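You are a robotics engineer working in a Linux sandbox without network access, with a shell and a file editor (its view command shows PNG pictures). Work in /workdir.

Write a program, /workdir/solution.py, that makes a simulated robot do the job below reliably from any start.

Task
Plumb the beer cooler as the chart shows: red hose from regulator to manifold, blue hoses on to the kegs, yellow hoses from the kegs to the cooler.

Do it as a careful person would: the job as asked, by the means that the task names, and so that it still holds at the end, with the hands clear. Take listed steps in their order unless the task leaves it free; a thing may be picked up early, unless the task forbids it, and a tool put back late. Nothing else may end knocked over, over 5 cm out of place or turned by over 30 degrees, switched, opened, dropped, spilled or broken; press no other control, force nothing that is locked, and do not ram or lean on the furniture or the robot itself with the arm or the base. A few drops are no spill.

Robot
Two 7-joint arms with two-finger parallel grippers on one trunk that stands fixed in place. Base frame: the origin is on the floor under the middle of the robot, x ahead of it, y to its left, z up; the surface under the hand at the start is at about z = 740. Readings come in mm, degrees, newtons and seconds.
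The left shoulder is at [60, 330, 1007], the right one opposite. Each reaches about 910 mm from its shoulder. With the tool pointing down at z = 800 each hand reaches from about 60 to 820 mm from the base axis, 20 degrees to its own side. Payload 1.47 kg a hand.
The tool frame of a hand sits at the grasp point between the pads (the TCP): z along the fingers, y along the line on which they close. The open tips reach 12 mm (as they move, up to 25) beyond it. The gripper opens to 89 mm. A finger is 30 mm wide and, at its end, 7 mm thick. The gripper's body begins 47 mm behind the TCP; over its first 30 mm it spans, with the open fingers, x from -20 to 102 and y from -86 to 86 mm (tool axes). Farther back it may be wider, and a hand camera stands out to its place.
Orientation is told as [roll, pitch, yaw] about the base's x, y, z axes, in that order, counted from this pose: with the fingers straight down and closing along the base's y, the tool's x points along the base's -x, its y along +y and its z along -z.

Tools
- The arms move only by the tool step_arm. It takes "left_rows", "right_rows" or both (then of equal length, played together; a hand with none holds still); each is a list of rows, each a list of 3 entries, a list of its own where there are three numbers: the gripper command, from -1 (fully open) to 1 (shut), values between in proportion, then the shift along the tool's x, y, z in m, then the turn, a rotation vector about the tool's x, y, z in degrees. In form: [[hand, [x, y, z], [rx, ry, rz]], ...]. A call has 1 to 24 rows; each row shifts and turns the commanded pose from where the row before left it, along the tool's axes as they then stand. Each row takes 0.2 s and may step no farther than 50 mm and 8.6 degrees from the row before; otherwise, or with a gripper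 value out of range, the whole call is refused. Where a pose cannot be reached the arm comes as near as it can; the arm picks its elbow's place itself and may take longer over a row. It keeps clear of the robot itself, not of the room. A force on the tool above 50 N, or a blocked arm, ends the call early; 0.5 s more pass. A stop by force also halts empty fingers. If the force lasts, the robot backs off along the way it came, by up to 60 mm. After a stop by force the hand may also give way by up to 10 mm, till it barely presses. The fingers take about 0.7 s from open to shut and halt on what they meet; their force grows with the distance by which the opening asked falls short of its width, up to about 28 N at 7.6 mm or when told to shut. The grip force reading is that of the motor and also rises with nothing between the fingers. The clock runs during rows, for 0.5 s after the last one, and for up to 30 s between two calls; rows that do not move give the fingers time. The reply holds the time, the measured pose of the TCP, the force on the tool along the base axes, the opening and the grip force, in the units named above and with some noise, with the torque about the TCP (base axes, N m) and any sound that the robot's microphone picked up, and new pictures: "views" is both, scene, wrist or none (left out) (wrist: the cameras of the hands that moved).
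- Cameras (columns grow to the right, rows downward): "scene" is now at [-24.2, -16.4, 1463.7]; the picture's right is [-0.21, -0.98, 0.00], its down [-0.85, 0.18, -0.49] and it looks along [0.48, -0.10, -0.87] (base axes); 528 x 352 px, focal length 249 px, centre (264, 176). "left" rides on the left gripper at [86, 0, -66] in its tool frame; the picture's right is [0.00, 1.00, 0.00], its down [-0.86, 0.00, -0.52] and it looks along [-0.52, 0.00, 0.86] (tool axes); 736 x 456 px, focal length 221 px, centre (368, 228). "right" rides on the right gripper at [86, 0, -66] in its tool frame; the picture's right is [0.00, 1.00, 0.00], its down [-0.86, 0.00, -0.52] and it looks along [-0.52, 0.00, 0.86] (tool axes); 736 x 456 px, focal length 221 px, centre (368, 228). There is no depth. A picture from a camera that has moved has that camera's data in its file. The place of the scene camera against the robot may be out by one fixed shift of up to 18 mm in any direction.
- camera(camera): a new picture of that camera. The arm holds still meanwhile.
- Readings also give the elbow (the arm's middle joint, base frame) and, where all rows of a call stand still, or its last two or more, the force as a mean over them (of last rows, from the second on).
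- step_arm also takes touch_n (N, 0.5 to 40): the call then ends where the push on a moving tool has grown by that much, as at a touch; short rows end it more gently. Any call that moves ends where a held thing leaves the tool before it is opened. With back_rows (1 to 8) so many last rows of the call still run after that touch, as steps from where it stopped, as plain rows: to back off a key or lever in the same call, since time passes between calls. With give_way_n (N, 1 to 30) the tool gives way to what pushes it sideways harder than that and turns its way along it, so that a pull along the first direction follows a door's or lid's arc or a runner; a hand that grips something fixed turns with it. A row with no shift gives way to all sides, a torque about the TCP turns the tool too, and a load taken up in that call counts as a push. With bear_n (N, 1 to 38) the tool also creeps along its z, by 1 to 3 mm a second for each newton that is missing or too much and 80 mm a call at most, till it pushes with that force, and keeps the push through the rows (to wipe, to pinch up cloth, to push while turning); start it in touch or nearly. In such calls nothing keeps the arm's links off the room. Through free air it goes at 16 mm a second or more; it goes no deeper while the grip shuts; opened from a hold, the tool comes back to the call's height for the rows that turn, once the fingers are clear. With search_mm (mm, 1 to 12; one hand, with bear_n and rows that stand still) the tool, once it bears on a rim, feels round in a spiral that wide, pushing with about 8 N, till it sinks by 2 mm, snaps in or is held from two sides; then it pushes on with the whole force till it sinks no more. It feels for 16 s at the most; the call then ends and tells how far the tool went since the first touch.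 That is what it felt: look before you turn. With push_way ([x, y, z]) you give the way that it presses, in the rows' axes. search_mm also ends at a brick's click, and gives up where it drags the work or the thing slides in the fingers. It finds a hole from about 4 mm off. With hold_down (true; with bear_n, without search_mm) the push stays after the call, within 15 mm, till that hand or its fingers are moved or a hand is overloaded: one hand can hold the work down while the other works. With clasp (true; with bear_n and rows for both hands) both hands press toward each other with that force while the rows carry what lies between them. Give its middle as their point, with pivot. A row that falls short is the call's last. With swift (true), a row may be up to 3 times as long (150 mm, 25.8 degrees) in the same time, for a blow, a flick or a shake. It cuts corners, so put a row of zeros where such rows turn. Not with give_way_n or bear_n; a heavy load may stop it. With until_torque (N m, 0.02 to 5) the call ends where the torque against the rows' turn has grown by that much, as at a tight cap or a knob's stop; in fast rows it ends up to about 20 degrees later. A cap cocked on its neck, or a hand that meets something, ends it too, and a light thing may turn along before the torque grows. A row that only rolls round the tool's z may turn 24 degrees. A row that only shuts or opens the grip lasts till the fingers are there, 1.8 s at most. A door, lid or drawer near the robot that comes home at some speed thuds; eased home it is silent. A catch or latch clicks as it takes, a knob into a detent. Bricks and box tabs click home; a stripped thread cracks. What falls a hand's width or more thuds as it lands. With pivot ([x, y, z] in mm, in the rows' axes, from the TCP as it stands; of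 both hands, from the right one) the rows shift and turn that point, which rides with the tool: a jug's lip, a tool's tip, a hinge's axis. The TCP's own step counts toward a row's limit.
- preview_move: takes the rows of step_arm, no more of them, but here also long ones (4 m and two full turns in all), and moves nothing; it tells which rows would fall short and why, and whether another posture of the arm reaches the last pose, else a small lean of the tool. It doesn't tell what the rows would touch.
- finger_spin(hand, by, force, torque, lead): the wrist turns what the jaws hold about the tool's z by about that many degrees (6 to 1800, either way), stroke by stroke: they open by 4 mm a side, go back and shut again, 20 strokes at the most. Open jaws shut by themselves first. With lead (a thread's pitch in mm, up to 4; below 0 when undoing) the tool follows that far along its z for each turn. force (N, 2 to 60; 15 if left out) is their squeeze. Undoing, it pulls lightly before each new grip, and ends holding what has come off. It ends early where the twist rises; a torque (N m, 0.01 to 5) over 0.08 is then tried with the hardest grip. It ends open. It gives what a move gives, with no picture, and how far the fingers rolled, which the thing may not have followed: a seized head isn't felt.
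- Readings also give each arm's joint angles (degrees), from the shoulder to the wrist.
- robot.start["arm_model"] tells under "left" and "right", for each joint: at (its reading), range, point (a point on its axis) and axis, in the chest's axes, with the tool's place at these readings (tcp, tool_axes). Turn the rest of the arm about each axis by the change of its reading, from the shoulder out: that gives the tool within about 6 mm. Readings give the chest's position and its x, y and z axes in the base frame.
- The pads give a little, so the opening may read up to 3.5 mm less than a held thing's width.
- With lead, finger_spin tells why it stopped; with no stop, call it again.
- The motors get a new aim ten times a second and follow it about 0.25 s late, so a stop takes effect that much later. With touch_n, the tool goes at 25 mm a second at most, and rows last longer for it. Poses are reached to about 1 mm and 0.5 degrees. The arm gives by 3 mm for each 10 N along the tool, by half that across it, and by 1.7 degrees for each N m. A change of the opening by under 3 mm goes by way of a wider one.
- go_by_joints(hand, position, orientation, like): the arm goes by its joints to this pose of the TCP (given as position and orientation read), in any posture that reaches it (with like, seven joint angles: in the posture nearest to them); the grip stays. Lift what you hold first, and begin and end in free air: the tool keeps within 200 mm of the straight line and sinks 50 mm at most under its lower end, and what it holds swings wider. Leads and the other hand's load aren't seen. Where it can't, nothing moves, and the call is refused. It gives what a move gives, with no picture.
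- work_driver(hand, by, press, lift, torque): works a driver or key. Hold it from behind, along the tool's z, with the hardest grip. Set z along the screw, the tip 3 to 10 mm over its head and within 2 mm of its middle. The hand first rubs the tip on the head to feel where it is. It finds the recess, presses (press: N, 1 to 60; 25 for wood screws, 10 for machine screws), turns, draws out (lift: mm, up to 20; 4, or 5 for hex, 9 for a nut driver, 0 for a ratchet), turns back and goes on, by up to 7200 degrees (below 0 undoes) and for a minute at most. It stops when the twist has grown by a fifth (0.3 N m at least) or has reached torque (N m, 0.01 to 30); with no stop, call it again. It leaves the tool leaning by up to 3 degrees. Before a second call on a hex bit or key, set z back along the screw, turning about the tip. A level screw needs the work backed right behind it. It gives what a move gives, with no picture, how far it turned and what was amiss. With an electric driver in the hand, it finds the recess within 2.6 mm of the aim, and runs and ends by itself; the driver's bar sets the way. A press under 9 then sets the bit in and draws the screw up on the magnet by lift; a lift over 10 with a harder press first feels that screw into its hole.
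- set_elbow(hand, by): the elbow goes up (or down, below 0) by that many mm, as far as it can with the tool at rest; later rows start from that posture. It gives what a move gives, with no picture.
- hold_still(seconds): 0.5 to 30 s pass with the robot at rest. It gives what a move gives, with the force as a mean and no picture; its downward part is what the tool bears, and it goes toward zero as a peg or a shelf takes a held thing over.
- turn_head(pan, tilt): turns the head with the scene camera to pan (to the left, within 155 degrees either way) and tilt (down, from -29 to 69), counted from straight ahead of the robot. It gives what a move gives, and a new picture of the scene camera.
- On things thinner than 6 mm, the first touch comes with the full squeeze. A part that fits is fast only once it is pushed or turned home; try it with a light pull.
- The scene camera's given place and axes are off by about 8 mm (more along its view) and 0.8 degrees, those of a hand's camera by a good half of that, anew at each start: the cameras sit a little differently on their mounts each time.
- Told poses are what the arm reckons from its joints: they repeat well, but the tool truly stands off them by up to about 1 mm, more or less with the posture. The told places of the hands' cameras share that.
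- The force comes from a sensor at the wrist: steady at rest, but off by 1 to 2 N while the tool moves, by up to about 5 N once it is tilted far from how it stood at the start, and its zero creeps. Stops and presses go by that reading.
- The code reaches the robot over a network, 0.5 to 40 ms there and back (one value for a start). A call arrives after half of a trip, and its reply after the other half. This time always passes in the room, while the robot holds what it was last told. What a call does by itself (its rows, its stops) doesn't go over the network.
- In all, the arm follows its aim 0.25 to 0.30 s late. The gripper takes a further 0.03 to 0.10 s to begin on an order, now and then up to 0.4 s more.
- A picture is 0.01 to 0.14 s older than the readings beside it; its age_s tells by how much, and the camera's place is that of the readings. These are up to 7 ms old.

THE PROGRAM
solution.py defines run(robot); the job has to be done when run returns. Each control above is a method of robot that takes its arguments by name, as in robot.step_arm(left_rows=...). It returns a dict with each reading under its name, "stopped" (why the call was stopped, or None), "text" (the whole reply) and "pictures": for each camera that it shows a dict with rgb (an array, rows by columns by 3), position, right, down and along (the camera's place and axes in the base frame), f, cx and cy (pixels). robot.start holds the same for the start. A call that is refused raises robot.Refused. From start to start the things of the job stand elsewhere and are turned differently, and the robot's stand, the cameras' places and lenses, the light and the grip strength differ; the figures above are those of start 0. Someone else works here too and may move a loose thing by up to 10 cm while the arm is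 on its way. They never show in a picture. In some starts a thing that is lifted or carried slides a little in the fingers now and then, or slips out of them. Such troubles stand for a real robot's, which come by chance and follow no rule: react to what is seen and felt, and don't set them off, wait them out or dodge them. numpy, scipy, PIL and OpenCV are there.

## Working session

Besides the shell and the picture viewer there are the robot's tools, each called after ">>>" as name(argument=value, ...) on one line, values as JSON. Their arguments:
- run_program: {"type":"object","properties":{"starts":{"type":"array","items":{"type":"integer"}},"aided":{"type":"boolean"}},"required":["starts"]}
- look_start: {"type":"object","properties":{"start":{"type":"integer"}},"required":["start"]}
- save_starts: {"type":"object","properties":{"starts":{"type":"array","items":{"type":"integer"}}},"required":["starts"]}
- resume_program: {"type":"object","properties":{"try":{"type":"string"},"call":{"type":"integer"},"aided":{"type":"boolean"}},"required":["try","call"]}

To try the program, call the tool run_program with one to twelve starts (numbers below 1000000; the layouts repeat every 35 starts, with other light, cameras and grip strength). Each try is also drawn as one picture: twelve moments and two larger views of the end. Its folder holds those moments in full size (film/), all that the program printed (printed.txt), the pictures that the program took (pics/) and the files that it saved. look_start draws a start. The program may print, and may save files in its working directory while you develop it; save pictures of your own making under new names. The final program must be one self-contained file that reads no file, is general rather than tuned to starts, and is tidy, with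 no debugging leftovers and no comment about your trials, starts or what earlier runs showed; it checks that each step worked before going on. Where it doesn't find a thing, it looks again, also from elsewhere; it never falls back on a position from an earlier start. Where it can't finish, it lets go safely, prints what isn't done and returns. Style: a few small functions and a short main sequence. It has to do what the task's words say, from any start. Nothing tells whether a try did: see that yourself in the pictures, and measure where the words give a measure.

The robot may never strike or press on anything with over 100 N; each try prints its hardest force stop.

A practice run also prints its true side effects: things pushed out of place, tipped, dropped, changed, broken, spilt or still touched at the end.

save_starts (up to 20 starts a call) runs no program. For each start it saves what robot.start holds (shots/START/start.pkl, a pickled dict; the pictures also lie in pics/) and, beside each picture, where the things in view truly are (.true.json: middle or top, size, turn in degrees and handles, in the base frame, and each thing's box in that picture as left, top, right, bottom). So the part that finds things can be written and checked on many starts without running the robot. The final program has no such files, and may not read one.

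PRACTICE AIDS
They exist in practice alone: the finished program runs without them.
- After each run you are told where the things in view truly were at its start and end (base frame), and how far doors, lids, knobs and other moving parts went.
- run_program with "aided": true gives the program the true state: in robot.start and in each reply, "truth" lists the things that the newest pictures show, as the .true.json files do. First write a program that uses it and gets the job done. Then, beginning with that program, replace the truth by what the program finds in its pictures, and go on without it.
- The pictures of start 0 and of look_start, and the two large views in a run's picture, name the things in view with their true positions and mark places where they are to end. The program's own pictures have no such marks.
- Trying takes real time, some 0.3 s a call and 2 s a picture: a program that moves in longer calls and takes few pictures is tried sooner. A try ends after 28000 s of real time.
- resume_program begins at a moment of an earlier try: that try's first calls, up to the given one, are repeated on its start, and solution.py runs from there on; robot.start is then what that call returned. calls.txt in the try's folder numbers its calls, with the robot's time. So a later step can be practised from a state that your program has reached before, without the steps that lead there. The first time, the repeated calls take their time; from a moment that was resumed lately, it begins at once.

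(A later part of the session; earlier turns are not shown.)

>>> run_program(starts=[93,96,100,101,104,106,111,115,119,126,152,134])

```text
start 93: the program ran to its end; ended at 1060 s after 405 calls; force stops 0; side effects: none; picture: runs/024_start93/film.png
truly, at the start (base frame, mm): red hose middle [436.0, 173.0, 744.0]; red hose plug middle [443.0, 49.0, 748.0], turned 61.0 degrees; red hose plug middle [484.0, 59.0, 748.0], turned 154.0 degrees; blue hose middle [389.0, 76.0, 744.0]; blue hose plug middle [431.0, -76.0, 748.0], turned 176.0 degrees; blue hose plug middle [470.0, -60.0, 748.0], turned 60.0 degrees; blue hose middle [256.0, 238.0, 744.0]; blue hose plug middle [267.0, 80.0, 748.0], turned -173.0 degrees; blue hose plug middle [309.0, 88.0, 748.0], turned -178.0 degrees; yellow hose middle [400.0, -219.0, 744.0]; yellow hose plug middle [324.0, -80.0, 748.0], turned 38.0 degrees; yellow hose plug middle [364.0, -65.0, 748.0], turned 140.0 degrees; yellow hose middle [354.0, -339.0, 744.0]; yellow hose plug middle [308.0, -187.0, 748.0], turned 35.0 degrees; yellow hose plug middle [346.0, -181.0, 748.0], turned 161.0 degrees
truly, at the end (base frame, mm): red hose middle [420.0, 248.0, 769.0]; red hose plug middle [538.0, 195.0, 790.0], turned -90.0 degrees; red hose plug middle [538.0, 300.0, 790.0], turned 84.0 degrees; blue hose middle [435.0, -74.0, 815.0]; blue hose plug middle [566.0, -196.0, 928.0], turned -115.0 degrees; blue hose plug middle [538.0, 95.0, 790.0], turned 90.0 degrees; blue hose middle [419.0, 25.0, 818.0]; blue hose plug middle [566.0, -26.0, 928.0], turned -121.0 degrees; blue hose plug middle [538.0, 145.0, 790.0], turned 90.0 degrees; yellow hose middle [435.0, -213.0, 821.0]; yellow hose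 plug middle [566.0, -74.0, 928.0], turned -12.0 degrees; yellow hose plug middle [538.0, -391.0, 790.0], turned 90.0 degrees; yellow hose middle [424.0, -321.0, 816.0]; yellow hose plug middle [566.0, -244.0, 928.0], turned -77.0 degrees; yellow hose plug middle [538.0, -459.0, 790.0], turned 90.0 degrees
All five hoses are plugged in as the chart shows.

start 96: the program ran to its end; ended at 1167 s after 434 calls; force stops 0; side effects: none; picture: runs/024_start96/film.png
truly, at the start (base frame, mm): red hose middle [480.0, 376.0, 744.0]; red hose plug middle [525.0, 261.0, 748.0], turned 37.0 degrees; red hose plug middle [561.0, 283.0, 748.0], turned 177.0 degrees; blue hose middle [517.0, 242.0, 744.0]; blue hose plug middle [542.0, 130.0, 748.0], turned 5.0 degrees; blue hose plug middle [579.0, 109.0, 748.0], turned 97.0 degrees; blue hose middle [323.0, 226.0, 744.0]; blue hose plug middle [328.0, 67.0, 748.0], turned 163.0 degrees; blue hose plug middle [369.0, 74.0, 748.0], turned 46.0 degrees; yellow hose middle [555.0, -249.0, 745.0]; yellow hose plug middle [480.0, -109.0, 748.0], turned -114.0 degrees; yellow hose plug middle [527.0, -93.0, 748.0], turned -168.0 degrees; yellow hose middle [482.0, -137.0, 744.0]; yellow hose plug middle [415.0, 7.0, 748.0], turned 49.0 degrees; yellow hose plug middle [456.0, 18.0, 748.0], turned -176.0 degrees
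truly, at the end (base frame, mm): red hose middle [470.0, 348.0, 769.0]; red hose plug middle [588.0, 295.0, 790.0], turned -93.0 degrees; red hose plug middle [588.0, 400.0, 790.0], turned 85.0 degrees; blue hose middle [504.0, 7.0, 812.0]; blue hose plug middle [616.0, -96.0, 928.0], turned 91.0 degrees; blue hose plug middle [588.0, 195.0, 790.0], turned 90.0 degrees; blue hose middle [469.0, 125.0, 820.0]; blue hose plug middle [616.0, 74.0, 928.0], turned 97.0 degrees; blue hose plug middle [588.0, 245.0, 790.0], turned 90.0 degrees; yellow hose middle [486.0, -116.0, 826.0]; yellow hose plug middle [616.0, 26.0, 928.0], turned 131.0 degrees; yellow hose middle [474.0, -220.0, 816.0]; yellow hose plug middle [616.0, -144.0, 928.0], turned 89.0 degrees; yellow hose plug middle [588.0, -359.0, 790.0], turned 90.0 degrees
All five hoses are plugged in as the chart shows.

start 100: the program ran to its end; ended at 1341 s after 497 calls; force stops 0; side effects: none; picture: runs/024_start100/film.png
truly, at the start (base frame, mm): red hose middle [487.0, 275.0, 747.0]; red hose plug middle [409.0, 180.0, 748.0], turned 9.0 degrees; red hose plug middle [446.0, 159.0, 748.0], turned 48.0 degrees; blue hose middle [421.0, 212.0, 744.0]; blue hose plug middle [312.0, 97.0, 749.0], turned 30.0 degrees; blue hose plug middle [346.0, 72.0, 748.0], turned 5.0 degrees; blue hose middle [279.0, 130.0, 744.0]; blue hose plug middle [285.0, -11.0, 748.0], turned 79.0 degrees; blue hose plug middle [325.0, -22.0, 748.0], turned 4.0 degrees; yellow hose middle [413.0, -166.0, 744.0]; yellow hose plug middle [409.0, -8.0, 748.0], turned 18.0 degrees; yellow hose plug middle [451.0, -13.0, 748.0], turned 118.0 degrees; yellow hose middle [306.0, -308.0, 744.0]; yellow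 hose plug middle [269.0, -154.0, 748.0], turned 30.0 degrees; yellow hose plug middle [311.0, -149.0, 748.0], turned 130.0 degrees
truly, at the end (base frame, mm): red hose middle [370.0, 297.0, 771.0]; red hose plug middle [488.0, 245.0, 790.0], turned 89.0 degrees; red hose plug middle [488.0, 350.0, 790.0], turned 89.0 degrees; blue hose middle [388.0, -34.0, 814.0]; blue hose plug middle [515.0, -146.0, 927.0], turned 125.0 degrees; blue hose plug middle [486.0, 145.0, 790.0], turned 91.0 degrees; blue hose middle [388.0, 50.0, 820.0]; blue hose plug middle [516.0, 24.0, 928.0], turned -93.0 degrees; blue hose plug middle [488.0, 195.0, 790.0], turned 90.0 degrees; yellow hose middle [380.0, -168.0, 820.0]; yellow hose plug middle [516.0, -25.0, 928.0], turned 81.0 degrees; yellow hose plug middle [488.0, -340.0, 790.0], turned 89.0 degrees; yellow hose middle [374.0, -270.0, 815.0]; yellow hose plug middle [516.0, -194.0, 928.0], turned 44.0 degrees; yellow hose plug middle [488.0, -409.0, 790.0], turned 90.0 degrees
Looking again for blue: something is under the fingers.
Looking again for blue: something is under the fingers.
Looking again for blue: stopped in row 12 (left hand): the force on the tool changed by as much as was asked; the commanded pose now lies on the row's line, as far along as the tool got.
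Looking again for blue: stopped in row 13 (left hand): the force on the tool changed by as much as was asked; the commanded pose now lies on the row's line, as far along as the tool got.
All five hoses are plugged in as the chart shows.

start 101: the program ran to its end; ended at 1085 s after 446 calls; force stops 0; side effects: none; picture: runs/024_start101/film.png
truly, at the start (base frame, mm): red hose middle [369.0, 234.0, 744.0]; red hose plug middle [340.0, 113.0, 748.0], turned 45.0 degrees; red hose plug middle [382.0, 110.0, 748.0], turned 133.0 degrees; blue hose middle [404.0, 137.0, 745.0]; blue hose plug middle [380.0, -18.0, 748.0], turned 170.0 degrees; blue hose plug middle [422.0, -19.0, 748.0], turned 6.0 degrees; blue hose middle [289.0, 214.0, 744.0]; blue hose plug middle [238.0, 63.0, 748.0], turned 143.0 degrees; blue hose plug middle [279.0, 55.0, 748.0], turned 24.0 degrees; yellow hose middle [487.0, -291.0, 744.0]; yellow hose plug middle [402.0, -163.0, 748.0], turned 91.0 degrees; yellow hose plug middle [436.0, -138.0, 748.0], turned 57.0 degrees; yellow hose middle [232.0, -296.0, 744.0]; yellow hose plug middle [236.0, -138.0, 748.0], turned 16.0 degrees; yellow hose plug middle [277.0, -144.0, 748.0], turned 115.0 degrees
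truly, at the end (base frame, mm): red hose middle [371.0, 301.0, 768.0]; red hose plug middle [488.0, 245.0, 790.0], turned 73.0 degrees; red hose plug middle [488.0, 350.0, 790.0], turned 87.0 degrees; blue hose middle [384.0, -26.0, 811.0]; blue hose plug middle [516.0, -146.0, 928.0], turned 93.0 degrees; blue hose plug middle [488.0, 145.0, 790.0], turned 90.0 degrees; blue hose middle [369.0, 75.0, 818.0]; blue hose plug middle [516.0, 24.0, 928.0], turned -113.0 degrees; blue hose plug middle [488.0, 195.0, 790.0], turned 90.0 degrees; yellow hose middle [385.0, -158.0, 824.0]; yellow hose plug middle [516.0, -24.0, 928.0], turned 88.0 degrees; yellow hose plug middle [488.0, -341.0, 790.0], turned 89.0 degrees; yellow hose middle [374.0, -271.0, 816.0]; yellow hose plug middle [516.0, -194.0, 928.0], turned -81.0 degrees; yellow hose plug middle [488.0, -409.0, 790.0], turned 90.0 degrees
All five hoses are plugged in as the chart shows.

start 104: the program ran to its end; ended at 9669 s after 3973 calls; force stops 0; side effects: set yellow hose a on the floor; set yellow hose b on the floor; picture: runs/024_start104/film.png
truly, at the start (base frame, mm): red hose middle [518.0, 185.0, 744.0]; red hose plug middle [450.0, 84.0, 748.0], turned -18.0 degrees; red hose plug middle [487.0, 63.0, 748.0], turned 129.0 degrees; blue hose middle [463.0, -10.0, 744.0]; blue hose plug middle [505.0, -123.0, 748.0], turned 77.0 degrees; blue hose plug middle [542.0, -143.0, 748.0], turned 110.0 degrees; blue hose middle [333.0, 178.0, 744.0]; blue hose plug middle [311.0, 21.0, 748.0], turned 153.0 degrees; blue hose plug middle [353.0, 21.0, 748.0], turned 37.0 degrees; yellow hose middle [384.0, -315.0, 747.0]; yellow hose plug middle [437.0, -168.0, 748.0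], turned -35.0 degrees; yellow hose plug middle [505.0, -216.0, 750.0], turned -140.0 degrees; yellow hose middle [373.0, -371.0, 745.0]; yellow hose plug middle [237.0, -253.0, 748.0], turned -170.0 degrees; yellow hose plug middle [440.0, -204.0, 749.0], turned -122.0 degrees
truly, at the end (base frame, mm): red hose middle [421.0, 241.0, 768.0]; red hose plug middle [538.0, 195.0, 790.0], turned -93.0 degrees; red hose plug middle [538.0, 300.0, 790.0], turned -102.0 degrees; blue hose middle [486.0, -97.0, 810.0]; blue hose plug middle [538.0, 95.0, 790.0], turned 89.0 degrees; blue hose plug middle [566.0, -196.0, 928.0], turned -88.0 degrees; blue hose middle [419.0, 24.0, 819.0]; blue hose plug middle [566.0, -26.0, 928.0], turned 94.0 degrees; blue hose plug middle [538.0, 145.0, 790.0], turned 90.0 degrees; yellow hose middle [303.0, -375.0, 701.0]; yellow hose plug middle [538.0, -391.0, 790.0], turned 89.0 degrees
be told apart.
Looking again for yellow: the hoses cannot be told apart.
Looking again for yellow: the hoses cannot be told apart.
Looking again for yellow: the hoses cannot be told apart.
Looking again for yellow: the hoses cannot be told apart.
Looking again for yellow: the hoses cannot be told apart.
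Looking again for yellow: the hoses cannot be told apart.
Looking again for yellow: the hoses cannot be told apart.
Looking again for yellow: the hoses cannot be told apart.
Looking again for yellow: the hoses cannot be told apart.
Looking again for yellow: the hoses cannot be told apart.
Looking again for yellow: the hoses cannot be told apart.
Looking again for yellow: the hoses cannot be told apart.
Looking again for yellow: the hoses cannot be told apart.
Looking again for yellow: the hoses cannot be told apart.
Looking again for yellow: the hoses cannot be told apart.
Looking again for yellow: the hoses cannot be told apart.
Looking again for yellow: the hoses cannot be told apart.
Looking again for yellow: the hoses cannot be told apart.
Looking again for yellow: the hoses cannot be told apart.
Looking again for yellow: the hoses cannot be told apart.
Looking again for yellow: the hoses cannot be told apart.
Looking again for yellow: the hoses cannot be told apart.
Looking again for yellow: the hoses cannot be told apart.
Looking again for yellow: the hoses cannot be told apart.
Looking again for yellow: the hoses cannot be told apart.
Looking again for yellow: the hoses cannot be told apart.
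Looking again for yellow: the hoses cannot be told apart.
Looking again for yellow: the hoses cannot be told apart.
Looking again for yellow: the hoses cannot be told apart.
Looking again for yellow: the hoses cannot be told apart.
Looking again for yellow: the hoses cannot be told apart.
Looking again for yellow: the hoses cannot be told apart.
Looking again for yellow: the hoses cannot be told apart.
Looking again for yellow: the hoses cannot be told apart.
Looking again for yellow: the hoses cannot be told apart.
Looking again for yellow: the hoses cannot be told apart.
Looking again for yellow: the hoses cannot be told apart.
Looking again for yellow: the hoses cannot be told apart.
Looking again for yellow: the hoses cannot be told apart.
Looking again for yellow: the hoses cannot be told apart.
Looking again for yellow: the hoses cannot be told apart.
Not finished: not every plug is seen to be home. Never plugged: ['keg 1 BIERE', 'keg 2 BIERE', 'cooler 2']

start 106: the program ran to its end; ended at 1744 s after 637 calls; force stops 0; side effects: none; picture: runs/024_start106/film.png
truly, at the start (base frame, mm): red hose middle [397.0, 165.0, 746.0]; red hose plug middle [445.0, 52.0, 748.0], turned -147.0 degrees; red hose plug middle [475.0, 68.0, 748.0], turned -151.0 degrees; blue hose middle [366.0, 263.0, 746.0]; blue hose plug middle [273.0, 132.0, 749.0], turned -126.0 degrees; blue hose plug middle [349.0, 100.0, 749.0], turned -52.0 degrees; blue hose middle [297.0, 189.0, 749.0]; blue hose plug middle [323.0, 37.0, 749.0], turned -106.0 degrees; blue hose plug middle [372.0, 54.0, 753.0], turned 119.0 degrees; yellow hose middle [462.0, -204.0, 744.0]; yellow hose plug middle [423.0, -69.0, 748.0], turned 149.0 degrees; yellow hose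 plug middle [458.0, -46.0, 748.0], turned 63.0 degrees; yellow hose middle [286.0, -275.0, 744.0]; yellow hose plug middle [260.0, -118.0, 748.0], turned 26.0 degrees; yellow hose plug middle [302.0, -117.0, 748.0], turned 126.0 degrees
truly, at the end (base frame, mm): red hose middle [370.0, 297.0, 768.0]; red hose plug middle [488.0, 245.0, 790.0], turned -92.0 degrees; red hose plug middle [488.0, 350.0, 790.0], turned 86.0 degrees; blue hose middle [392.0, -24.0, 814.0]; blue hose plug middle [488.0, 145.0, 790.0], turned -89.0 degrees; blue hose plug middle [516.0, -146.0, 928.0], turned -72.0 degrees; blue hose middle [371.0, 82.0, 818.0]; blue hose plug middle [488.0, 195.0, 790.0], turned -90.0 degrees; blue hose plug middle [516.0, 24.0, 928.0], turned -43.0 degrees; yellow hose middle [395.0, -152.0, 821.0]; yellow hose plug middle [516.0, -24.0, 928.0], turned -86.0 degrees; yellow hose plug middle [488.0, -341.0, 790.0], turned 89.0 degrees; yellow hose middle [374.0, -270.0, 816.0]; yellow hose plug middle [516.0, -194.0, 928.0], turned 8.0 degrees; yellow hose plug middle [488.0, -409.0, 790.0], turned 90.0 degrees
Looking again for yellow: something is under the fingers.
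Looking again for yellow: something is under the fingers.
All five hoses are plugged in as the chart shows.

start 111: the program ran to its end; ended at 1278 s after 483 calls; force stops 0; side effects: none; picture: runs/024_start111/film.png
truly, at the start (base frame, mm): red hose middle [355.0, 249.0, 744.0]; red hose plug middle [405.0, 137.0, 748.0], turned 80.0 degrees; red hose plug middle [436.0, 155.0, 748.0], turned -174.0 degrees; blue hose middle [294.0, 297.0, 746.0]; blue hose plug middle [290.0, 138.0, 748.0], turned 178.0 degrees; blue hose plug middle [337.0, 144.0, 748.0], turned -138.0 degrees; blue hose middle [281.0, 118.0, 744.0]; blue hose plug middle [292.0, -12.0, 748.0], turned 19.0 degrees; blue hose plug middle [330.0, -29.0, 748.0], turned 54.0 degrees; yellow hose middle [348.0, -289.0, 745.0]; yellow hose plug middle [391.0, -139.0, 748.0], turned -24.0 degrees; yellow hose plug middle [412.0, -144.0, 748.0], turned -17.0 degrees; yellow hose middle [294.0, -323.0, 745.0]; yellow hose plug middle [281.0, -166.0, 748.0], turned 7.0 degrees; yellow hose plug middle [298.0, -166.0, 748.0], turned -92.0 degrees
truly, at the end (base frame, mm): red hose middle [370.0, 297.0, 769.0]; red hose plug middle [488.0, 245.0, 790.0], turned 79.0 degrees; red hose plug middle [488.0, 350.0, 790.0], turned 91.0 degrees; blue hose middle [369.0, 75.0, 819.0]; blue hose plug middle [516.0, 24.0, 928.0], turned 119.0 degrees; blue hose plug middle [488.0, 195.0, 790.0], turned 90.0 degrees; blue hose middle [412.0, -28.0, 810.0]; blue hose plug middle [488.0, 145.0, 790.0], turned 90.0 degrees; blue hose plug middle [516.0, -146.0, 928.0], turned -114.0 degrees; yellow hose middle [388.0, -158.0, 814.0]; yellow hose plug middle [516.0, -25.0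, 928.0], turned -85.0 degrees; yellow hose plug middle [488.0, -340.0, 790.0], turned 89.0 degrees; yellow hose middle [371.0, -275.0, 824.0]; yellow hose plug middle [488.0, -409.0, 790.0], turned 98.0 degrees; yellow hose plug middle [517.0, -194.0, 928.0], turned 93.0 degrees
Looking again for yellow: something is under the fingers.
Looking again for yellow: something is under the fingers.
All five hoses are plugged in as the chart shows.

start 115: the program ran to its end; ended at 1631 s after 560 calls; force stops 0; side effects: none; picture: runs/024_start115/film.png
truly, at the start (base frame, mm): red hose middle [487.0, 248.0, 748.0]; red hose plug middle [533.0, 137.0, 755.0], turned -91.0 degrees; red hose plug middle [569.0, 162.0, 749.0], turned 172.0 degrees; blue hose middle [537.0, 201.0, 744.0]; blue hose plug middle [440.0, 75.0, 748.0], turned 29.0 degrees; blue hose plug middle [477.0, 54.0, 748.0], turned 0.0 degrees; blue hose middle [274.0, 246.0, 730.0]; blue hose plug middle [308.0, 90.0, 748.0], turned -160.0 degrees; blue hose plug middle [360.0, 118.0, 748.0], turned -150.0 degrees; yellow hose middle [527.0, -213.0, 745.0]; yellow hose plug middle [553.0, -81.0, 748.0], turned 119.0 degrees; yellow hose plug middle [593.0, -69.0, 748.0], turned 92.0 degrees; yellow hose middle [439.0, -238.0, 744.0]; yellow hose plug middle [441.0, -80.0, 748.0], turned 18.0 degrees; yellow hose plug middle [482.0, -86.0, 748.0], turned 109.0 degrees
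truly, at the end (base frame, mm): red hose middle [470.0, 298.0, 775.0]; red hose plug middle [588.0, 350.0, 790.0], turned -89.0 degrees; red hose plug middle [588.0, 245.0, 790.0], turned -90.0 degrees; blue hose middle [484.0, -25.0, 815.0]; blue hose plug middle [616.0, -146.0, 928.0], turned -132.0 degrees; blue hose plug middle [588.0, 145.0, 790.0], turned 91.0 degrees; blue hose middle [474.0, 78.0, 814.0]; blue hose plug middle [616.0, 24.0, 928.0], turned -90.0 degrees; blue hose plug middle [588.0, 195.0, 790.0], turned 90.0 degrees; yellow hose middle [499.0, -243.0, 807.0]; yellow hose plug middle [616.0, -194.0, 928.0], turned -86.0 degrees; yellow hose plug middle [588.0, -409.0, 790.0], turned -79.0 degrees; yellow hose middle [485.0, -163.0, 822.0]; yellow hose plug middle [616.0, -24.0, 928.0], turned 53.0 degrees; yellow hose plug middle [588.0, -341.0, 790.0], turned 90.0 degrees
Looking again for yellow: something is under the fingers.
Looking again for yellow: something is under the fingers.
All five hoses are plugged in as the chart shows.

start 119: the program ran to its end; ended at 8287 s after 3796 calls; force stops 0; side effects: set yellow hose a on the floor; set yellow hose b on the floor; picture: runs/024_start119/film.png
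truly, at the start (base frame, mm): red hose middle [416.0, 279.0, 744.0]; red hose plug middle [468.0, 167.0, 748.0], turned 152.0 degrees; red hose plug middle [503.0, 191.0, 748.0], turned -173.0 degrees; blue hose middle [492.0, 208.0, 746.0]; blue hose plug middle [440.0, 63.0, 748.0], turned 157.0 degrees; blue hose plug middle [480.0, 51.0, 748.0], turned -8.0 degrees; blue hose middle [251.0, 208.0, 743.0]; blue hose plug middle [301.0, 57.0, 748.0], turned -154.0 degrees; blue hose plug middle [339.0, 76.0, 748.0], turned -154.0 degrees; yellow hose middle [411.0, -243.0, 746.0]; yellow hose plug middle [472.0, -93.0, 748.0], turned -27.0 degrees; yellow hose plug middle [505.0, -119.0, 748.0], turned -28.0 degrees; yellow hose middle [396.0, -211.0, 749.0]; yellow hose plug middle [320.0, -72.0, 748.0], turned -150.0 degrees; yellow hose plug middle [357.0, -63.0, 749.0], turned -136.0 degrees
truly, at the end (base frame, mm): red hose middle [420.0, 346.0, 768.0]; red hose plug middle [538.0, 295.0, 790.0], turned -88.0 degrees; red hose plug middle [538.0, 400.0, 790.0], turned 88.0 degrees; blue hose middle [431.0, 23.0, 817.0]; blue hose plug middle [566.0, -96.0, 928.0], turned -100.0 degrees; blue hose plug middle [538.0, 194.0, 790.0], turned 91.0 degrees; blue hose middle [420.0, 124.0, 818.0]; blue hose plug middle [566.0, 74.0, 928.0], turned -96.0 degrees; blue hose plug middle [538.0, 245.0, 790.0], turned 90.0 degrees; yellow hose middle [346.0, -47.0, 801.0]; yellow hose plug middle [566.0, 26.0, 928.0], turned -90.0 degrees; yellow hose plug middle [166.0, -133.0, 635.0], turned -76.0 degrees
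ot be told apart.
Looking again for yellow: the hoses cannot be told apart.
Looking again for yellow: the hoses cannot be told apart.
Looking again for yellow: the hoses cannot be told apart.
Looking again for yellow: the hoses cannot be told apart.
Looking again for yellow: the hoses cannot be told apart.
Looking again for yellow: the hoses cannot be told apart.
Looking again for yellow: the hoses cannot be told apart.
Looking again for yellow: the hoses cannot be told apart.
Looking again for yellow: the hoses cannot be told apart.
Looking again for yellow: the hoses cannot be told apart.
Looking again for yellow: the hoses cannot be told apart.
Looking again for yellow: the hoses cannot be told apart.
Looking again for yellow: the hoses cannot be told apart.
Looking again for yellow: the hoses cannot be told apart.
Looking again for yellow: the hoses cannot be told apart.
Looking again for yellow: the hoses cannot be told apart.
Looking again for yellow: the hoses cannot be told apart.
Looking again for yellow: the hoses cannot be told apart.
Looking again for yellow: the hoses cannot be told apart.
Looking again for yellow: the hoses cannot be told apart.
Looking again for yellow: the hoses cannot be told apart.
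Looking again for yellow: the hoses cannot be told apart.
Looking again for yellow: the hoses cannot be told apart.
Looking again for yellow: the hoses cannot be told apart.
Looking again for yellow: the hoses cannot be told apart.
Looking again for yellow: the hoses cannot be told apart.
Looking again for yellow: the hoses cannot be told apart.
Looking again for yellow: the hoses cannot be told apart.
Looking again for yellow: the hoses cannot be told apart.
Looking again for yellow: the hoses cannot be told apart.
Looking again for yellow: the hoses cannot be told apart.
Looking again for yellow: the hoses cannot be told apart.
Looking again for yellow: the hoses cannot be told apart.
Looking again for yellow: the hoses cannot be told apart.
Looking again for yellow: the hoses cannot be told apart.
Looking again for yellow: the hoses cannot be told apart.
Looking again for yellow: the hoses cannot be told apart.
Looking again for yellow: the hoses cannot be told apart.
Looking again for yellow: the hoses cannot be told apart.
Looking again for yellow: the hoses cannot be told apart.
Looking again for yellow: the hoses cannot be told apart.
Not finished: not every plug is seen to be home. Never plugged: ['keg 2 BIERE', 'cooler 1', 'cooler 2']

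start 126: the program ran to its end; ended at 1097 s after 433 calls; force stops 0; side effects: none; picture: runs/024_start126/film.png
truly, at the start (base frame, mm): red hose middle [348.0, 293.0, 747.0]; red hose plug middle [393.0, 176.0, 748.0], turned -139.0 degrees; red hose plug middle [446.0, 212.0, 749.0], turned -119.0 degrees; blue hose middle [389.0, 207.0, 753.0]; blue hose plug middle [374.0, 55.0, 748.0], turned 8.0 degrees; blue hose plug middle [417.0, 51.0, 748.0], turned 13.0 degrees; blue hose middle [335.0, 183.0, 745.0]; blue hose plug middle [253.0, 47.0, 748.0], turned -23.0 degrees; blue hose plug middle [292.0, 31.0, 748.0], turned -22.0 degrees; yellow hose middle [377.0, -262.0, 744.0]; yellow hose plug middle [404.0, -106.0, 748.0], turned 7.0 degrees; yellow hose plug middle [444.0, -118.0, 748.0], turned 107.0 degrees; yellow hose middle [266.0, -219.0, 744.0]; yellow hose plug middle [219.0, -68.0, 748.0], turned 34.0 degrees; yellow hose plug middle [260.0, -61.0, 748.0], turned 134.0 degrees
truly, at the end (base frame, mm): red hose middle [371.0, 348.0, 768.0]; red hose plug middle [488.0, 295.0, 790.0], turned -89.0 degrees; red hose plug middle [488.0, 400.0, 790.0], turned 93.0 degrees; blue hose middle [383.0, 30.0, 813.0]; blue hose plug middle [516.0, -96.0, 928.0], turned 97.0 degrees; blue hose plug middle [488.0, 195.0, 790.0], turned 91.0 degrees; blue hose middle [369.0, 124.0, 819.0]; blue hose plug middle [516.0, 74.0, 928.0], turned 99.0 degrees; blue hose plug middle [488.0, 245.0, 790.0], turned 90.0 degrees; yellow hose middle [385.0, -113.0, 822.0]; yellow hose plug middle [516.0, 26.0, 928.0], turned 78.0 degrees; yellow hose plug middle [488.0, -291.0, 790.0], turned 90.0 degrees; yellow hose middle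 [374.0, -220.0, 816.0]; yellow hose plug middle [516.0, -144.0, 928.0], turned 84.0 degrees; yellow hose plug middle [488.0, -359.0, 790.0], turned 90.0 degrees
All five hoses are plugged in as the chart shows.

start 152: the program ran to its end; ended at 1464 s after 546 calls; force stops 0; side effects: none; picture: runs/024_start152/film.png
truly, at the start (base frame, mm): red hose middle [466.0, 367.0, 748.0]; red hose plug middle [458.0, 247.0, 749.0], turned -99.0 degrees; red hose plug middle [476.0, 244.0, 748.0], turned -144.0 degrees; blue hose middle [416.0, 342.0, 746.0]; blue hose plug middle [313.0, 220.0, 748.0], turned -33.0 degrees; blue hose plug middle [338.0, 208.0, 748.0], turned -38.0 degrees; blue hose middle [227.0, 331.0, 744.0]; blue hose plug middle [205.0, 174.0, 748.0], turned 153.0 degrees; blue hose plug middle [247.0, 174.0, 748.0], turned 36.0 degrees; yellow hose middle [393.0, -107.0, 744.0]; yellow hose plug middle [421.0, 49.0, 748.0], turned 6.0 degrees; yellow hose plug middle [461.0, 36.0, 748.0], turned 106.0 degrees; yellow hose middle [231.0, -67.0, 744.0]; yellow hose plug middle [256.0, 90.0, 748.0], turned 8.0 degrees; yellow hose plug middle [296.0, 78.0, 748.0], turned 108.0 degrees
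truly, at the end (base frame, mm): red hose middle [370.0, 396.0, 769.0]; red hose plug middle [488.0, 345.0, 790.0], turned 90.0 degrees; red hose plug middle [488.0, 450.0, 790.0], turned 91.0 degrees; blue hose middle [385.0, 75.0, 815.0]; blue hose plug middle [516.0, -46.0, 928.0], turned 100.0 degrees; blue hose plug middle [488.0, 245.0, 790.0], turned 90.0 degrees; blue hose middle [369.0, 175.0, 819.0]; blue hose plug middle [516.0, 124.0, 928.0], turned -112.0 degrees; blue hose plug middle [488.0, 295.0, 790.0], turned 90.0 degrees; yellow hose middle [385.0, -63.0, 822.0]; yellow hose plug middle [516.0, 76.0, 928.0], turned 64.0 degrees; yellow hose plug middle [488.0, -241.0, 790.0], turned 89.0 degrees; yellow hose middle [376.0, -170.0, 813.0]; yellow hose plug middle [516.0, -94.0, 928.0], turned -43.0 degrees; yellow hose plug middle [488.0, -309.0, 790.0], turned 90.0 degrees
All five hoses are plugged in as the chart shows.

start 134: the program ran to its end; ended at 2341 s after 838 calls; force stops 0; side effects: none; picture: runs/024_start134/film.png
truly, at the start (base frame, mm): red hose middle [456.0, 283.0, 744.0]; red hose plug middle [424.0, 164.0, 748.0], turned 19.0 degrees; red hose plug middle [465.0, 160.0, 748.0], turned 137.0 degrees; blue hose middle [398.0, 228.0, 744.0]; blue hose plug middle [345.0, 92.0, 748.0], turned 22.0 degrees; blue hose plug middle [379.0, 68.0, 748.0], turned 119.0 degrees; blue hose middle [266.0, 132.0, 744.0]; blue hose plug middle [212.0, -17.0, 748.0], turned 141.0 degrees; blue hose plug middle [253.0, -26.0, 748.0], turned 24.0 degrees; yellow hose middle [345.0, -180.0, 745.0]; yellow hose plug middle [354.0, -19.0, 748.0], turned 171.0 degrees; yellow hose plug middle [405.0, -34.0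, 748.0], turned 165.0 degrees; yellow hose middle [345.0, -272.0, 747.0]; yellow hose plug middle [262.0, -133.0, 748.0], turned -162.0 degrees; yellow hose plug middle [321.0, -115.0, 748.0], turned -142.0 degrees
truly, at the end (base frame, mm): red hose middle [370.0, 299.0, 769.0]; red hose plug middle [488.0, 245.0, 790.0], turned -89.0 degrees; red hose plug middle [488.0, 350.0, 790.0], turned -92.0 degrees; blue hose middle [387.0, -33.0, 820.0]; blue hose plug middle [516.0, -146.0, 928.0], turned -127.0 degrees; blue hose plug middle [488.0, 145.0, 790.0], turned 91.0 degrees; blue hose middle [369.0, 74.0, 819.0]; blue hose plug middle [516.0, 24.0, 928.0], turned 97.0 degrees; blue hose plug middle [488.0, 195.0, 790.0], turned 90.0 degrees; yellow hose middle [380.0, -168.0, 834.0]; yellow hose plug middle [488.0, -341.0, 790.0], turned -138.0 degrees; yellow hose plug middle [516.0, -24.0, 928.0], turned 96.0 degrees; yellow hose middle [376.0, -269.0, 809.0]; yellow hose plug middle [516.0, -194.0, 927.0], turned 80.0 degrees; yellow hose plug middle [488.0, -409.0, 790.0], turned 90.0 degrees
Looking again for yellow: no plug can be taken.
Looking again for yellow: something is under the fingers.
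Looking again for yellow: no plug can be taken.
Looking again for yellow: the grasp did not take.
Looking again for yellow: the hoses cannot be told apart.
Looking again for yellow: the hoses cannot be told apart.
Looking again for yellow: the hoses cannot be told apart.
Looking again for yellow: the hoses cannot be told apart.
Looking again for yellow: the hoses cannot be told apart.
Looking again for yellow: the hoses cannot be told apart.
Looking again for yellow: no plug can be taken.
Looking again for yellow: no plug can be taken.
Looking again for yellow: no plug can be taken.
All five hoses are plugged in as the chart shows.
```

```bash
cd /workdir && for s in 104 119 134; do ls runs/024_start$s/pics | wc -l; ls runs/024_start$s/pics | head -4; uniq -c runs/024_start$s/printed.txt | cut -c1-150 | head -14; done; cat off.py; cat story.py; cat story3.py; cat dev.py; nproc
```

```text
2374
000_left.json
000_left.png
000_right.json
000_right.png
      2 Looking again for red: the arm fell short.
    178 Looking again for yellow: the hoses cannot be told apart.
      1 Not finished: not every plug is seen to be home. Never plugged: ['keg 1 BIERE', 'keg 2 BIERE', 'cooler 2']
2360
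000_left.json
000_left.png
000_right.json
000_right.png
    125 Looking again for yellow: the hoses cannot be told apart.
      1 Looking again for yellow: no plug can be taken.
     49 Looking again for yellow: the hoses cannot be told apart.
      1 Not finished: not every plug is seen to be home. Never plugged: ['keg 2 BIERE', 'cooler 1', 'cooler 2']
448
000_left.json
000_left.png
000_right.json
000_right.png
      1 Looking again for yellow: no plug can be taken.
      1 Looking again for yellow: something is under the fingers.
      1 Looking again for yellow: no plug can be taken.
      1 Looking again for yellow: the grasp did not take.
      6 Looking again for yellow: the hoses cannot be told apart.
      3 Looking again for yellow: no plug can be taken.
      1 All five hoses are plugged in as the chart shows.
import sys,time,pickle,json,glob,os
from PIL import Image
from mont import mont
exec(open('/workdir/p1_base.py').read()+open('/workdir/p2_vision.py').read())
np.set_printoptions(precision=2,suppress=True,linewidth=170)
def pics(run):
    out=pickle.load(open(f'runs/{run}/views.pkl','rb'))
    files=sorted(glob.glob(f'runs/{run}/pics/*.json')); files=[f for f in files if 'true' not in f]
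    pos={f:json.load(open(f))['position'] for f in files}; files.sort(key=lambda f:int(os.path.basename(f).split('_')[0]))
    res={}; i=3
    for p in out:
        for j in range(i,len(files)):
            if norm(np.array(pos[files[j]])-p['position'])<.11: res[p['n']]=dict(p,file=files[j][:-4]+'png'); i=j+1; break
    return res
def view(p,frame=None,mount=None):
    p=dict(p,rgb=np.array(Image.open(p['file']).convert('RGB')))
    return View(p,p['frame'] if frame is None else frame,p['mount'] if mount is None else mount,p['gap'])
if __name__=='__main__':
    P=pics(sys.argv[1]); mont([P[int(n)]['file'] for n in sys.argv[2:]],'v/m.png')
import re
def surveys(runs):
    for run in runs:
        P=pics(run); last=None
        for k,t in enumerate(open(f'runs/{run}/log.txt').read().split('SURVEY')[1:]):
            col=t.split()[0]; ps=[P[int(n)] for n in re.findall(r'V(\d+)',t.split('\n')[0])]
            T=[];pairs=set()
            for p in ps:
                cur=[]
                for x in p['truth'] or []:
                    if x['name']==col+' hose plug':
                        c=transform(p['frame'],x['centre']); i=next((i for i,q in enumerate(T) if norm(q-c)<6),None)
                        if i is None: T.append(c); i=len(T)-1
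                        cur.append(i)
                if len(cur)==len(sockets_of(col)): pairs={frozenset(cur[i:i+2]) for i in range(0,len(cur),2)}
            key=np.array(T).sum(0); rep=rep+1 if last is not None and norm(key-last)<6 else 0; last=key
            if rep<2 and len(T)<=len(sockets_of(col)): yield run,k,col,ps,np.array(T).reshape(-1,3),pairs
STAT=[]
from off import *
import re
def top(v,x0=-400,x1=100,y0=-560,y1=520,s=.5,z=5):
    g=np.mgrid[x1:x0:-1/s,y1:y0:-1/s]; pts=np.stack([g[0],g[1],0*g[0]+z],-1)
    return cv2.remap(v.picture['rgb'],v.pixels(pts).astype(np.float32),None,cv2.INTER_LINEAR)
if __name__=='__main__':
    run=sys.argv[1]; P=pics(run); L=open(f'runs/{run}/log.txt').read().split('SURVEY')[1:]
    sel=[int(a) for a in sys.argv[2:]] or range(len(L)); ims=[]; s=.55 if len(sel)>9 else .75 if len(sel)>4 else 1.1
    for k in sel:
        t=L[k]; ns=[int(n) for n in re.findall(r'V(\d+)',t.split('\n')[0])]
        if not sys.argv[2:] and k and '\n==' not in L[k-1] and '\n==' not in t and t.split()[0]==L[k-1].split()[0]: continue
        y1=80 if 'yellow' in t[:10] else 440
        im=top(view(P[ns[0]]),y1=y1,y0=y1-660,s=s).copy(); px=lambda x,y:(int((y1-y)*s),int((100-x)*s))
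        m=re.search(r'\n== (\w+) \w+ (.*?) (INSERT|DRAG|LIFT) <(\S+) (\S+)',t); lab=f'{k} #{ns[0]}'
        if m: cv2.circle(im,px(float(m[4]),float(m[5])),int(20*s),(0,255,0),1); lab+=f' {m[1][0]} {m[2]} {m[3]}'
        cv2.putText(im,lab,(2,12),0,.42,(255,0,255),1); m=re.search(r'TROUBLE \w+ (.*)',t)
        if m: cv2.putText(im,m[1][:40],(2,im.shape[0]-5),0,.42,(255,255,0),1)
        ims.append(im)
    mont(ims,'v/m.png',4 if s<.6 else 3 if s<1 else 2)
# story3.py RUN:k,k,k RUN:k-k ...
from story import *
ims=[]; sel=[]
for a in sys.argv[1:]:
    run,ks=a.split(':'); run=run.replace('_','_start')
    for k in ks.split(','):
        k=[int(x) for x in k.split('-')]; sel+=[(run,i) for i in range(k[0],k[-1]+1)]
s=.42 if len(sel)>20 else .5 if len(sel)>12 else .6 if len(sel)>6 else .8
PP={}
for run,k in sel:
    P=PP.get(run) or PP.setdefault(run,pics(run)); t=open(f'runs/{run}/log.txt').read().split('SURVEY')[1:][k]
    ns=[int(n) for n in re.findall(r'V(\d+)',t.split('\n')[0])]
    y1=140 if 'yellow' in t[:10] else 450
    im=top(view(P[ns[int(os.environ.get('V',0))]]),y1=y1,y0=y1-640,x1=70,s=s).copy(); px=lambda x,y:(int((y1-y)*s),int((70-x)*s))
    m=re.search(r'\n== (\w+) \w+ (.*?) (INSERT|DRAG|LIFT) <(\S+) (\S+).*<(\S+) (\S+)',t); lab=f'{run[9:]} {k}'
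    if m: cv2.circle(im,px(float(m[4]),float(m[5])),int(20*s),(0,255,0),1); cv2.circle(im,px(float(m[6]),float(m[7])),int(10*s),(255,0,255),1); lab+=f' {m[1][0]} {m[3]}'
    cv2.putText(im,lab,(2,12),0,.42,(255,0,255),1); m=re.search(r'TROUBLE \w+ (.*)',t)
    if m: cv2.putText(im,m[1][:40],(2,im.shape[0]-5),0,.42,(255,255,0),1)
    ims.append(im)
mont(ims,'v/m.png',{.42:6,.5:5,.6:4,.8:3}[s])


# ================= dev wrapper (not in the final file)
import pickle as _pk, time as _tm, traceback as _tb
np.set_printoptions(precision=2, suppress=True, linewidth=200)
_LOG = open('log.txt', 'w'); _S = {'n': 0, 't': 0, 'truth': None, 'k': 0}
def _f(x):
    if isinstance(x, np.ndarray) and x.shape == (4, 4) and np.allclose(x[3], [0, 0, 0, 1]):
        m = x @ np.diag([-1, 1, -1, 1]) if x[2, 2] < 0 else x
        return '<%.1f %.1f %.1f|%.1f %.1f %.1f>' % (*x[:3, 3], *Rotation.from_matrix(m[:3, :3]).as_euler('xyz', degrees=True))
    if isinstance(x, np.ndarray): return str(x.round(2).tolist()) if x.size <= 40 else 'array%s' % (x.shape,)
    if isinstance(x, (list, tuple, set)): return '[' + ' '.join(_f(i) for i in x) + ']'
    if isinstance(x, Hand): return x.side
    if isinstance(x, Camera): return 'V%s' % x.picture.get('n')
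    if isinstance(x, dict): return 'pic' if 'rgb' in x else '{' + ' '.join(f'{k}:{_f(v)}' for k, v in x.items()) + '}'
    if isinstance(x, (float, np.floating)): return '%.2f' % x
    return str(x)
def note(*a): print(' '.join(_f(x) for x in a), file=_LOG, flush=True)
class _Robot:
    def __init__(s, r): s.r = r; s.start = r.start; s.Refused = r.Refused
    def __getattr__(s, name):
        def call(**k):
            _S['n'] += 1
            try: r = getattr(s.r, name)(**k)
            except s.r.Refused as e: note('   #%d' % _S['n'], name, 'REFUSED', e); raise
            side = k.get('hand') or ('left' if 'left_rows' in k else 'right'); rows = k.get(side + '_rows', [])
            for p in (r.get('pictures') or {}).values(): p['n'] = _S['n']; p['gap'] = r.get(side + '_finger_gap'); p['truth'] = r.get('truth')
            if r.get('pictures'): _S['truth'] = r.get('truth')
            _S['t'] = r.get('time', _S['t'])
            if name == 'preview_move': note('   #%d' % _S['n'], 'preview', side, r['text'][:230])
            elif side + '_position' in r:
                note('   #%d' % _S['n'], 't%.0f' % _S['t'], side[0].upper(), name if name != 'step_arm' else len(rows), *[f'{a}' for a in k if a in ('touch_n', 'bear_n', 'search_mm', 'views')],
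                     _S.get('frame', np.eye(4)) @ tool(r[side + '_position'], r[side + '_orientation']), 'F', np.array(r[side + '_wrist_force']), 'gap', str(r[side + '_finger_gap']),
                     'J', np.array(r[side + '_joint angles'])[[0, 2, 6]].astype(int), *(['HEARD', r['heard']] if r.get('heard') else []), *(['STOP', r['stopped'][:110]] if r.get('stopped') else []),
                     *[v for a, v in r.items() if a.startswith('the ')], *(['SHORT'] if 'short' in r['text'] else []))
            return r
        return call
def _trace(name):
    g = globals()[name]
    def w(*a, **k):
        t = _tm.process_time()
        if name == 'carry_out': note('==', a[1], a[0].colour, a[3].job.socket, {plug_in: 'INSERT', lay_aside: 'DRAG'}[a[2]], *a[3][1:], a[4][-1])
        if name == 'lay_down': note('lay_down')
        try: r = g(*a, **k)
        except Trouble as e:
            if name == 'plug_in': note('!! TROUBLE', e)
            raise
        if name == 'fit_rig':
            _pk.dump((a, r), open('cal.pkl', 'wb'))
            if r is not None: _S['frame'] = r[0]; note('rig', inv(r[0]), r[1])
        elif name == 'find_plugs':
            note('SURVEY', a[1], a[0])
            tr = {tuple(t['centre']) for v in a[0] for t in v.picture['truth'] or [] if t['name'] == a[1] + ' hose plug'}
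            T = transform(_S['frame'], np.array(list(tr)).reshape(-1, 3))
            for p in r: note(' plug', a[1], p, 'mis', misfit(a[0], a[1], [p])[0], *(['err', transform(p, (2, 0, 0)) - T[norm(T - transform(p, (2, 0, 0)), axis=1).argmin()]] if tr else []))
            for q in T:
                if all(norm(q - place_of(p)) > 8 for p in r + a[3]): note(' MISSED', q)
        elif name == 'plan': note(name, 'cpu %.1f' % (_tm.process_time() - t))
        return r
    globals()[name] = w
for _n in 'fit_rig find_plugs plan'.split():
    if _n in globals(): _trace(_n)
_look = Hand.look; _VIEWS = []
def _look2(s):
    v = _look(s); _VIEWS.append(dict({k: x for k, x in v.picture.items() if k != 'rgb'}, side=s.side, frame=s.frame, mount=s.mount)); return v
Hand.look = _look2
_run = run
def run(robot):
    try: _run(_Robot(robot))
    except Exception: note(_tb.format_exc()); print(_tb.format_exc()[-600:])
    _pk.dump(_VIEWS, open('views.pkl', 'wb'))
2
```

```bash
cd /workdir
ls runs/024_start104/pics | sed -n '1,50p' | grep png | tr '\n' ' '; cat runs/024_start104/pics/$(ls runs/024_start104/pics | sed -n '11p'); cat mont.py | head -20
```

```text
000_left.png 000_right.png 000_scene.png 013_left.png 015_left.png 018_left.png 020_left.png 022_left.png 025_left.png 027_left.png 035_right.png 037_right.png 040_right.png 042_right.png 044_right.png 047_right.png 049_right.png 056_left.png 059_left.png 061_left.png 064_left.png 068_left.png 080_left.png 090_left.png 093_left.png {"position": [335.9, 47.1, 1012.4], "right": [0.3436, 0.9391, -0.0019], "down": [0.5884, -0.2138, 0.7799], "along": [0.7319, -0.2691, -0.626], "f": 220.8, "cx": 368.0, "cy": 228.0, "age_s": 0.039}import sys
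from PIL import Image, ImageDraw
def mont(files,out,cols=2,crop=None,scale=1):
    ims=[]
    for f in files:
        im=Image.open(f).convert('RGB') if isinstance(f,str) else Image.fromarray(f)
        if crop: im=im.crop(crop)
        if scale!=1: im=im.resize((int(im.width*scale),int(im.height*scale)),Image.BICUBIC)
        if isinstance(f,str): ImageDraw.Draw(im).text((2,2),f.replace('runs/','').replace('pics/',''),fill=(255,0,255))
        ims.append(im)
    w=max(i.width for i in ims);h=max(i.height for i in ims)
    W=Image.new('RGB',(w*cols,h*((len(ims)+cols-1)//cols)))
    for i,im in enumerate(ims): W.paste(im,(w*(i%cols),h*(i//cols)))
    W.save(out)
if __name__=='__main__':
    import argparse
    a=argparse.ArgumentParser(); a.add_argument('f',nargs='+'); a.add_argument('-o',default='v/m.png'); a.add_argument('-c',type=int,default=2); a.add_argument('-s',type=float,default=1); a.add_argument('-b')
    a=a.parse_args(); mont(a.f,a.o,a.c,tuple(map(int,a.b.split(','))) if a.b else None,a.s)
```

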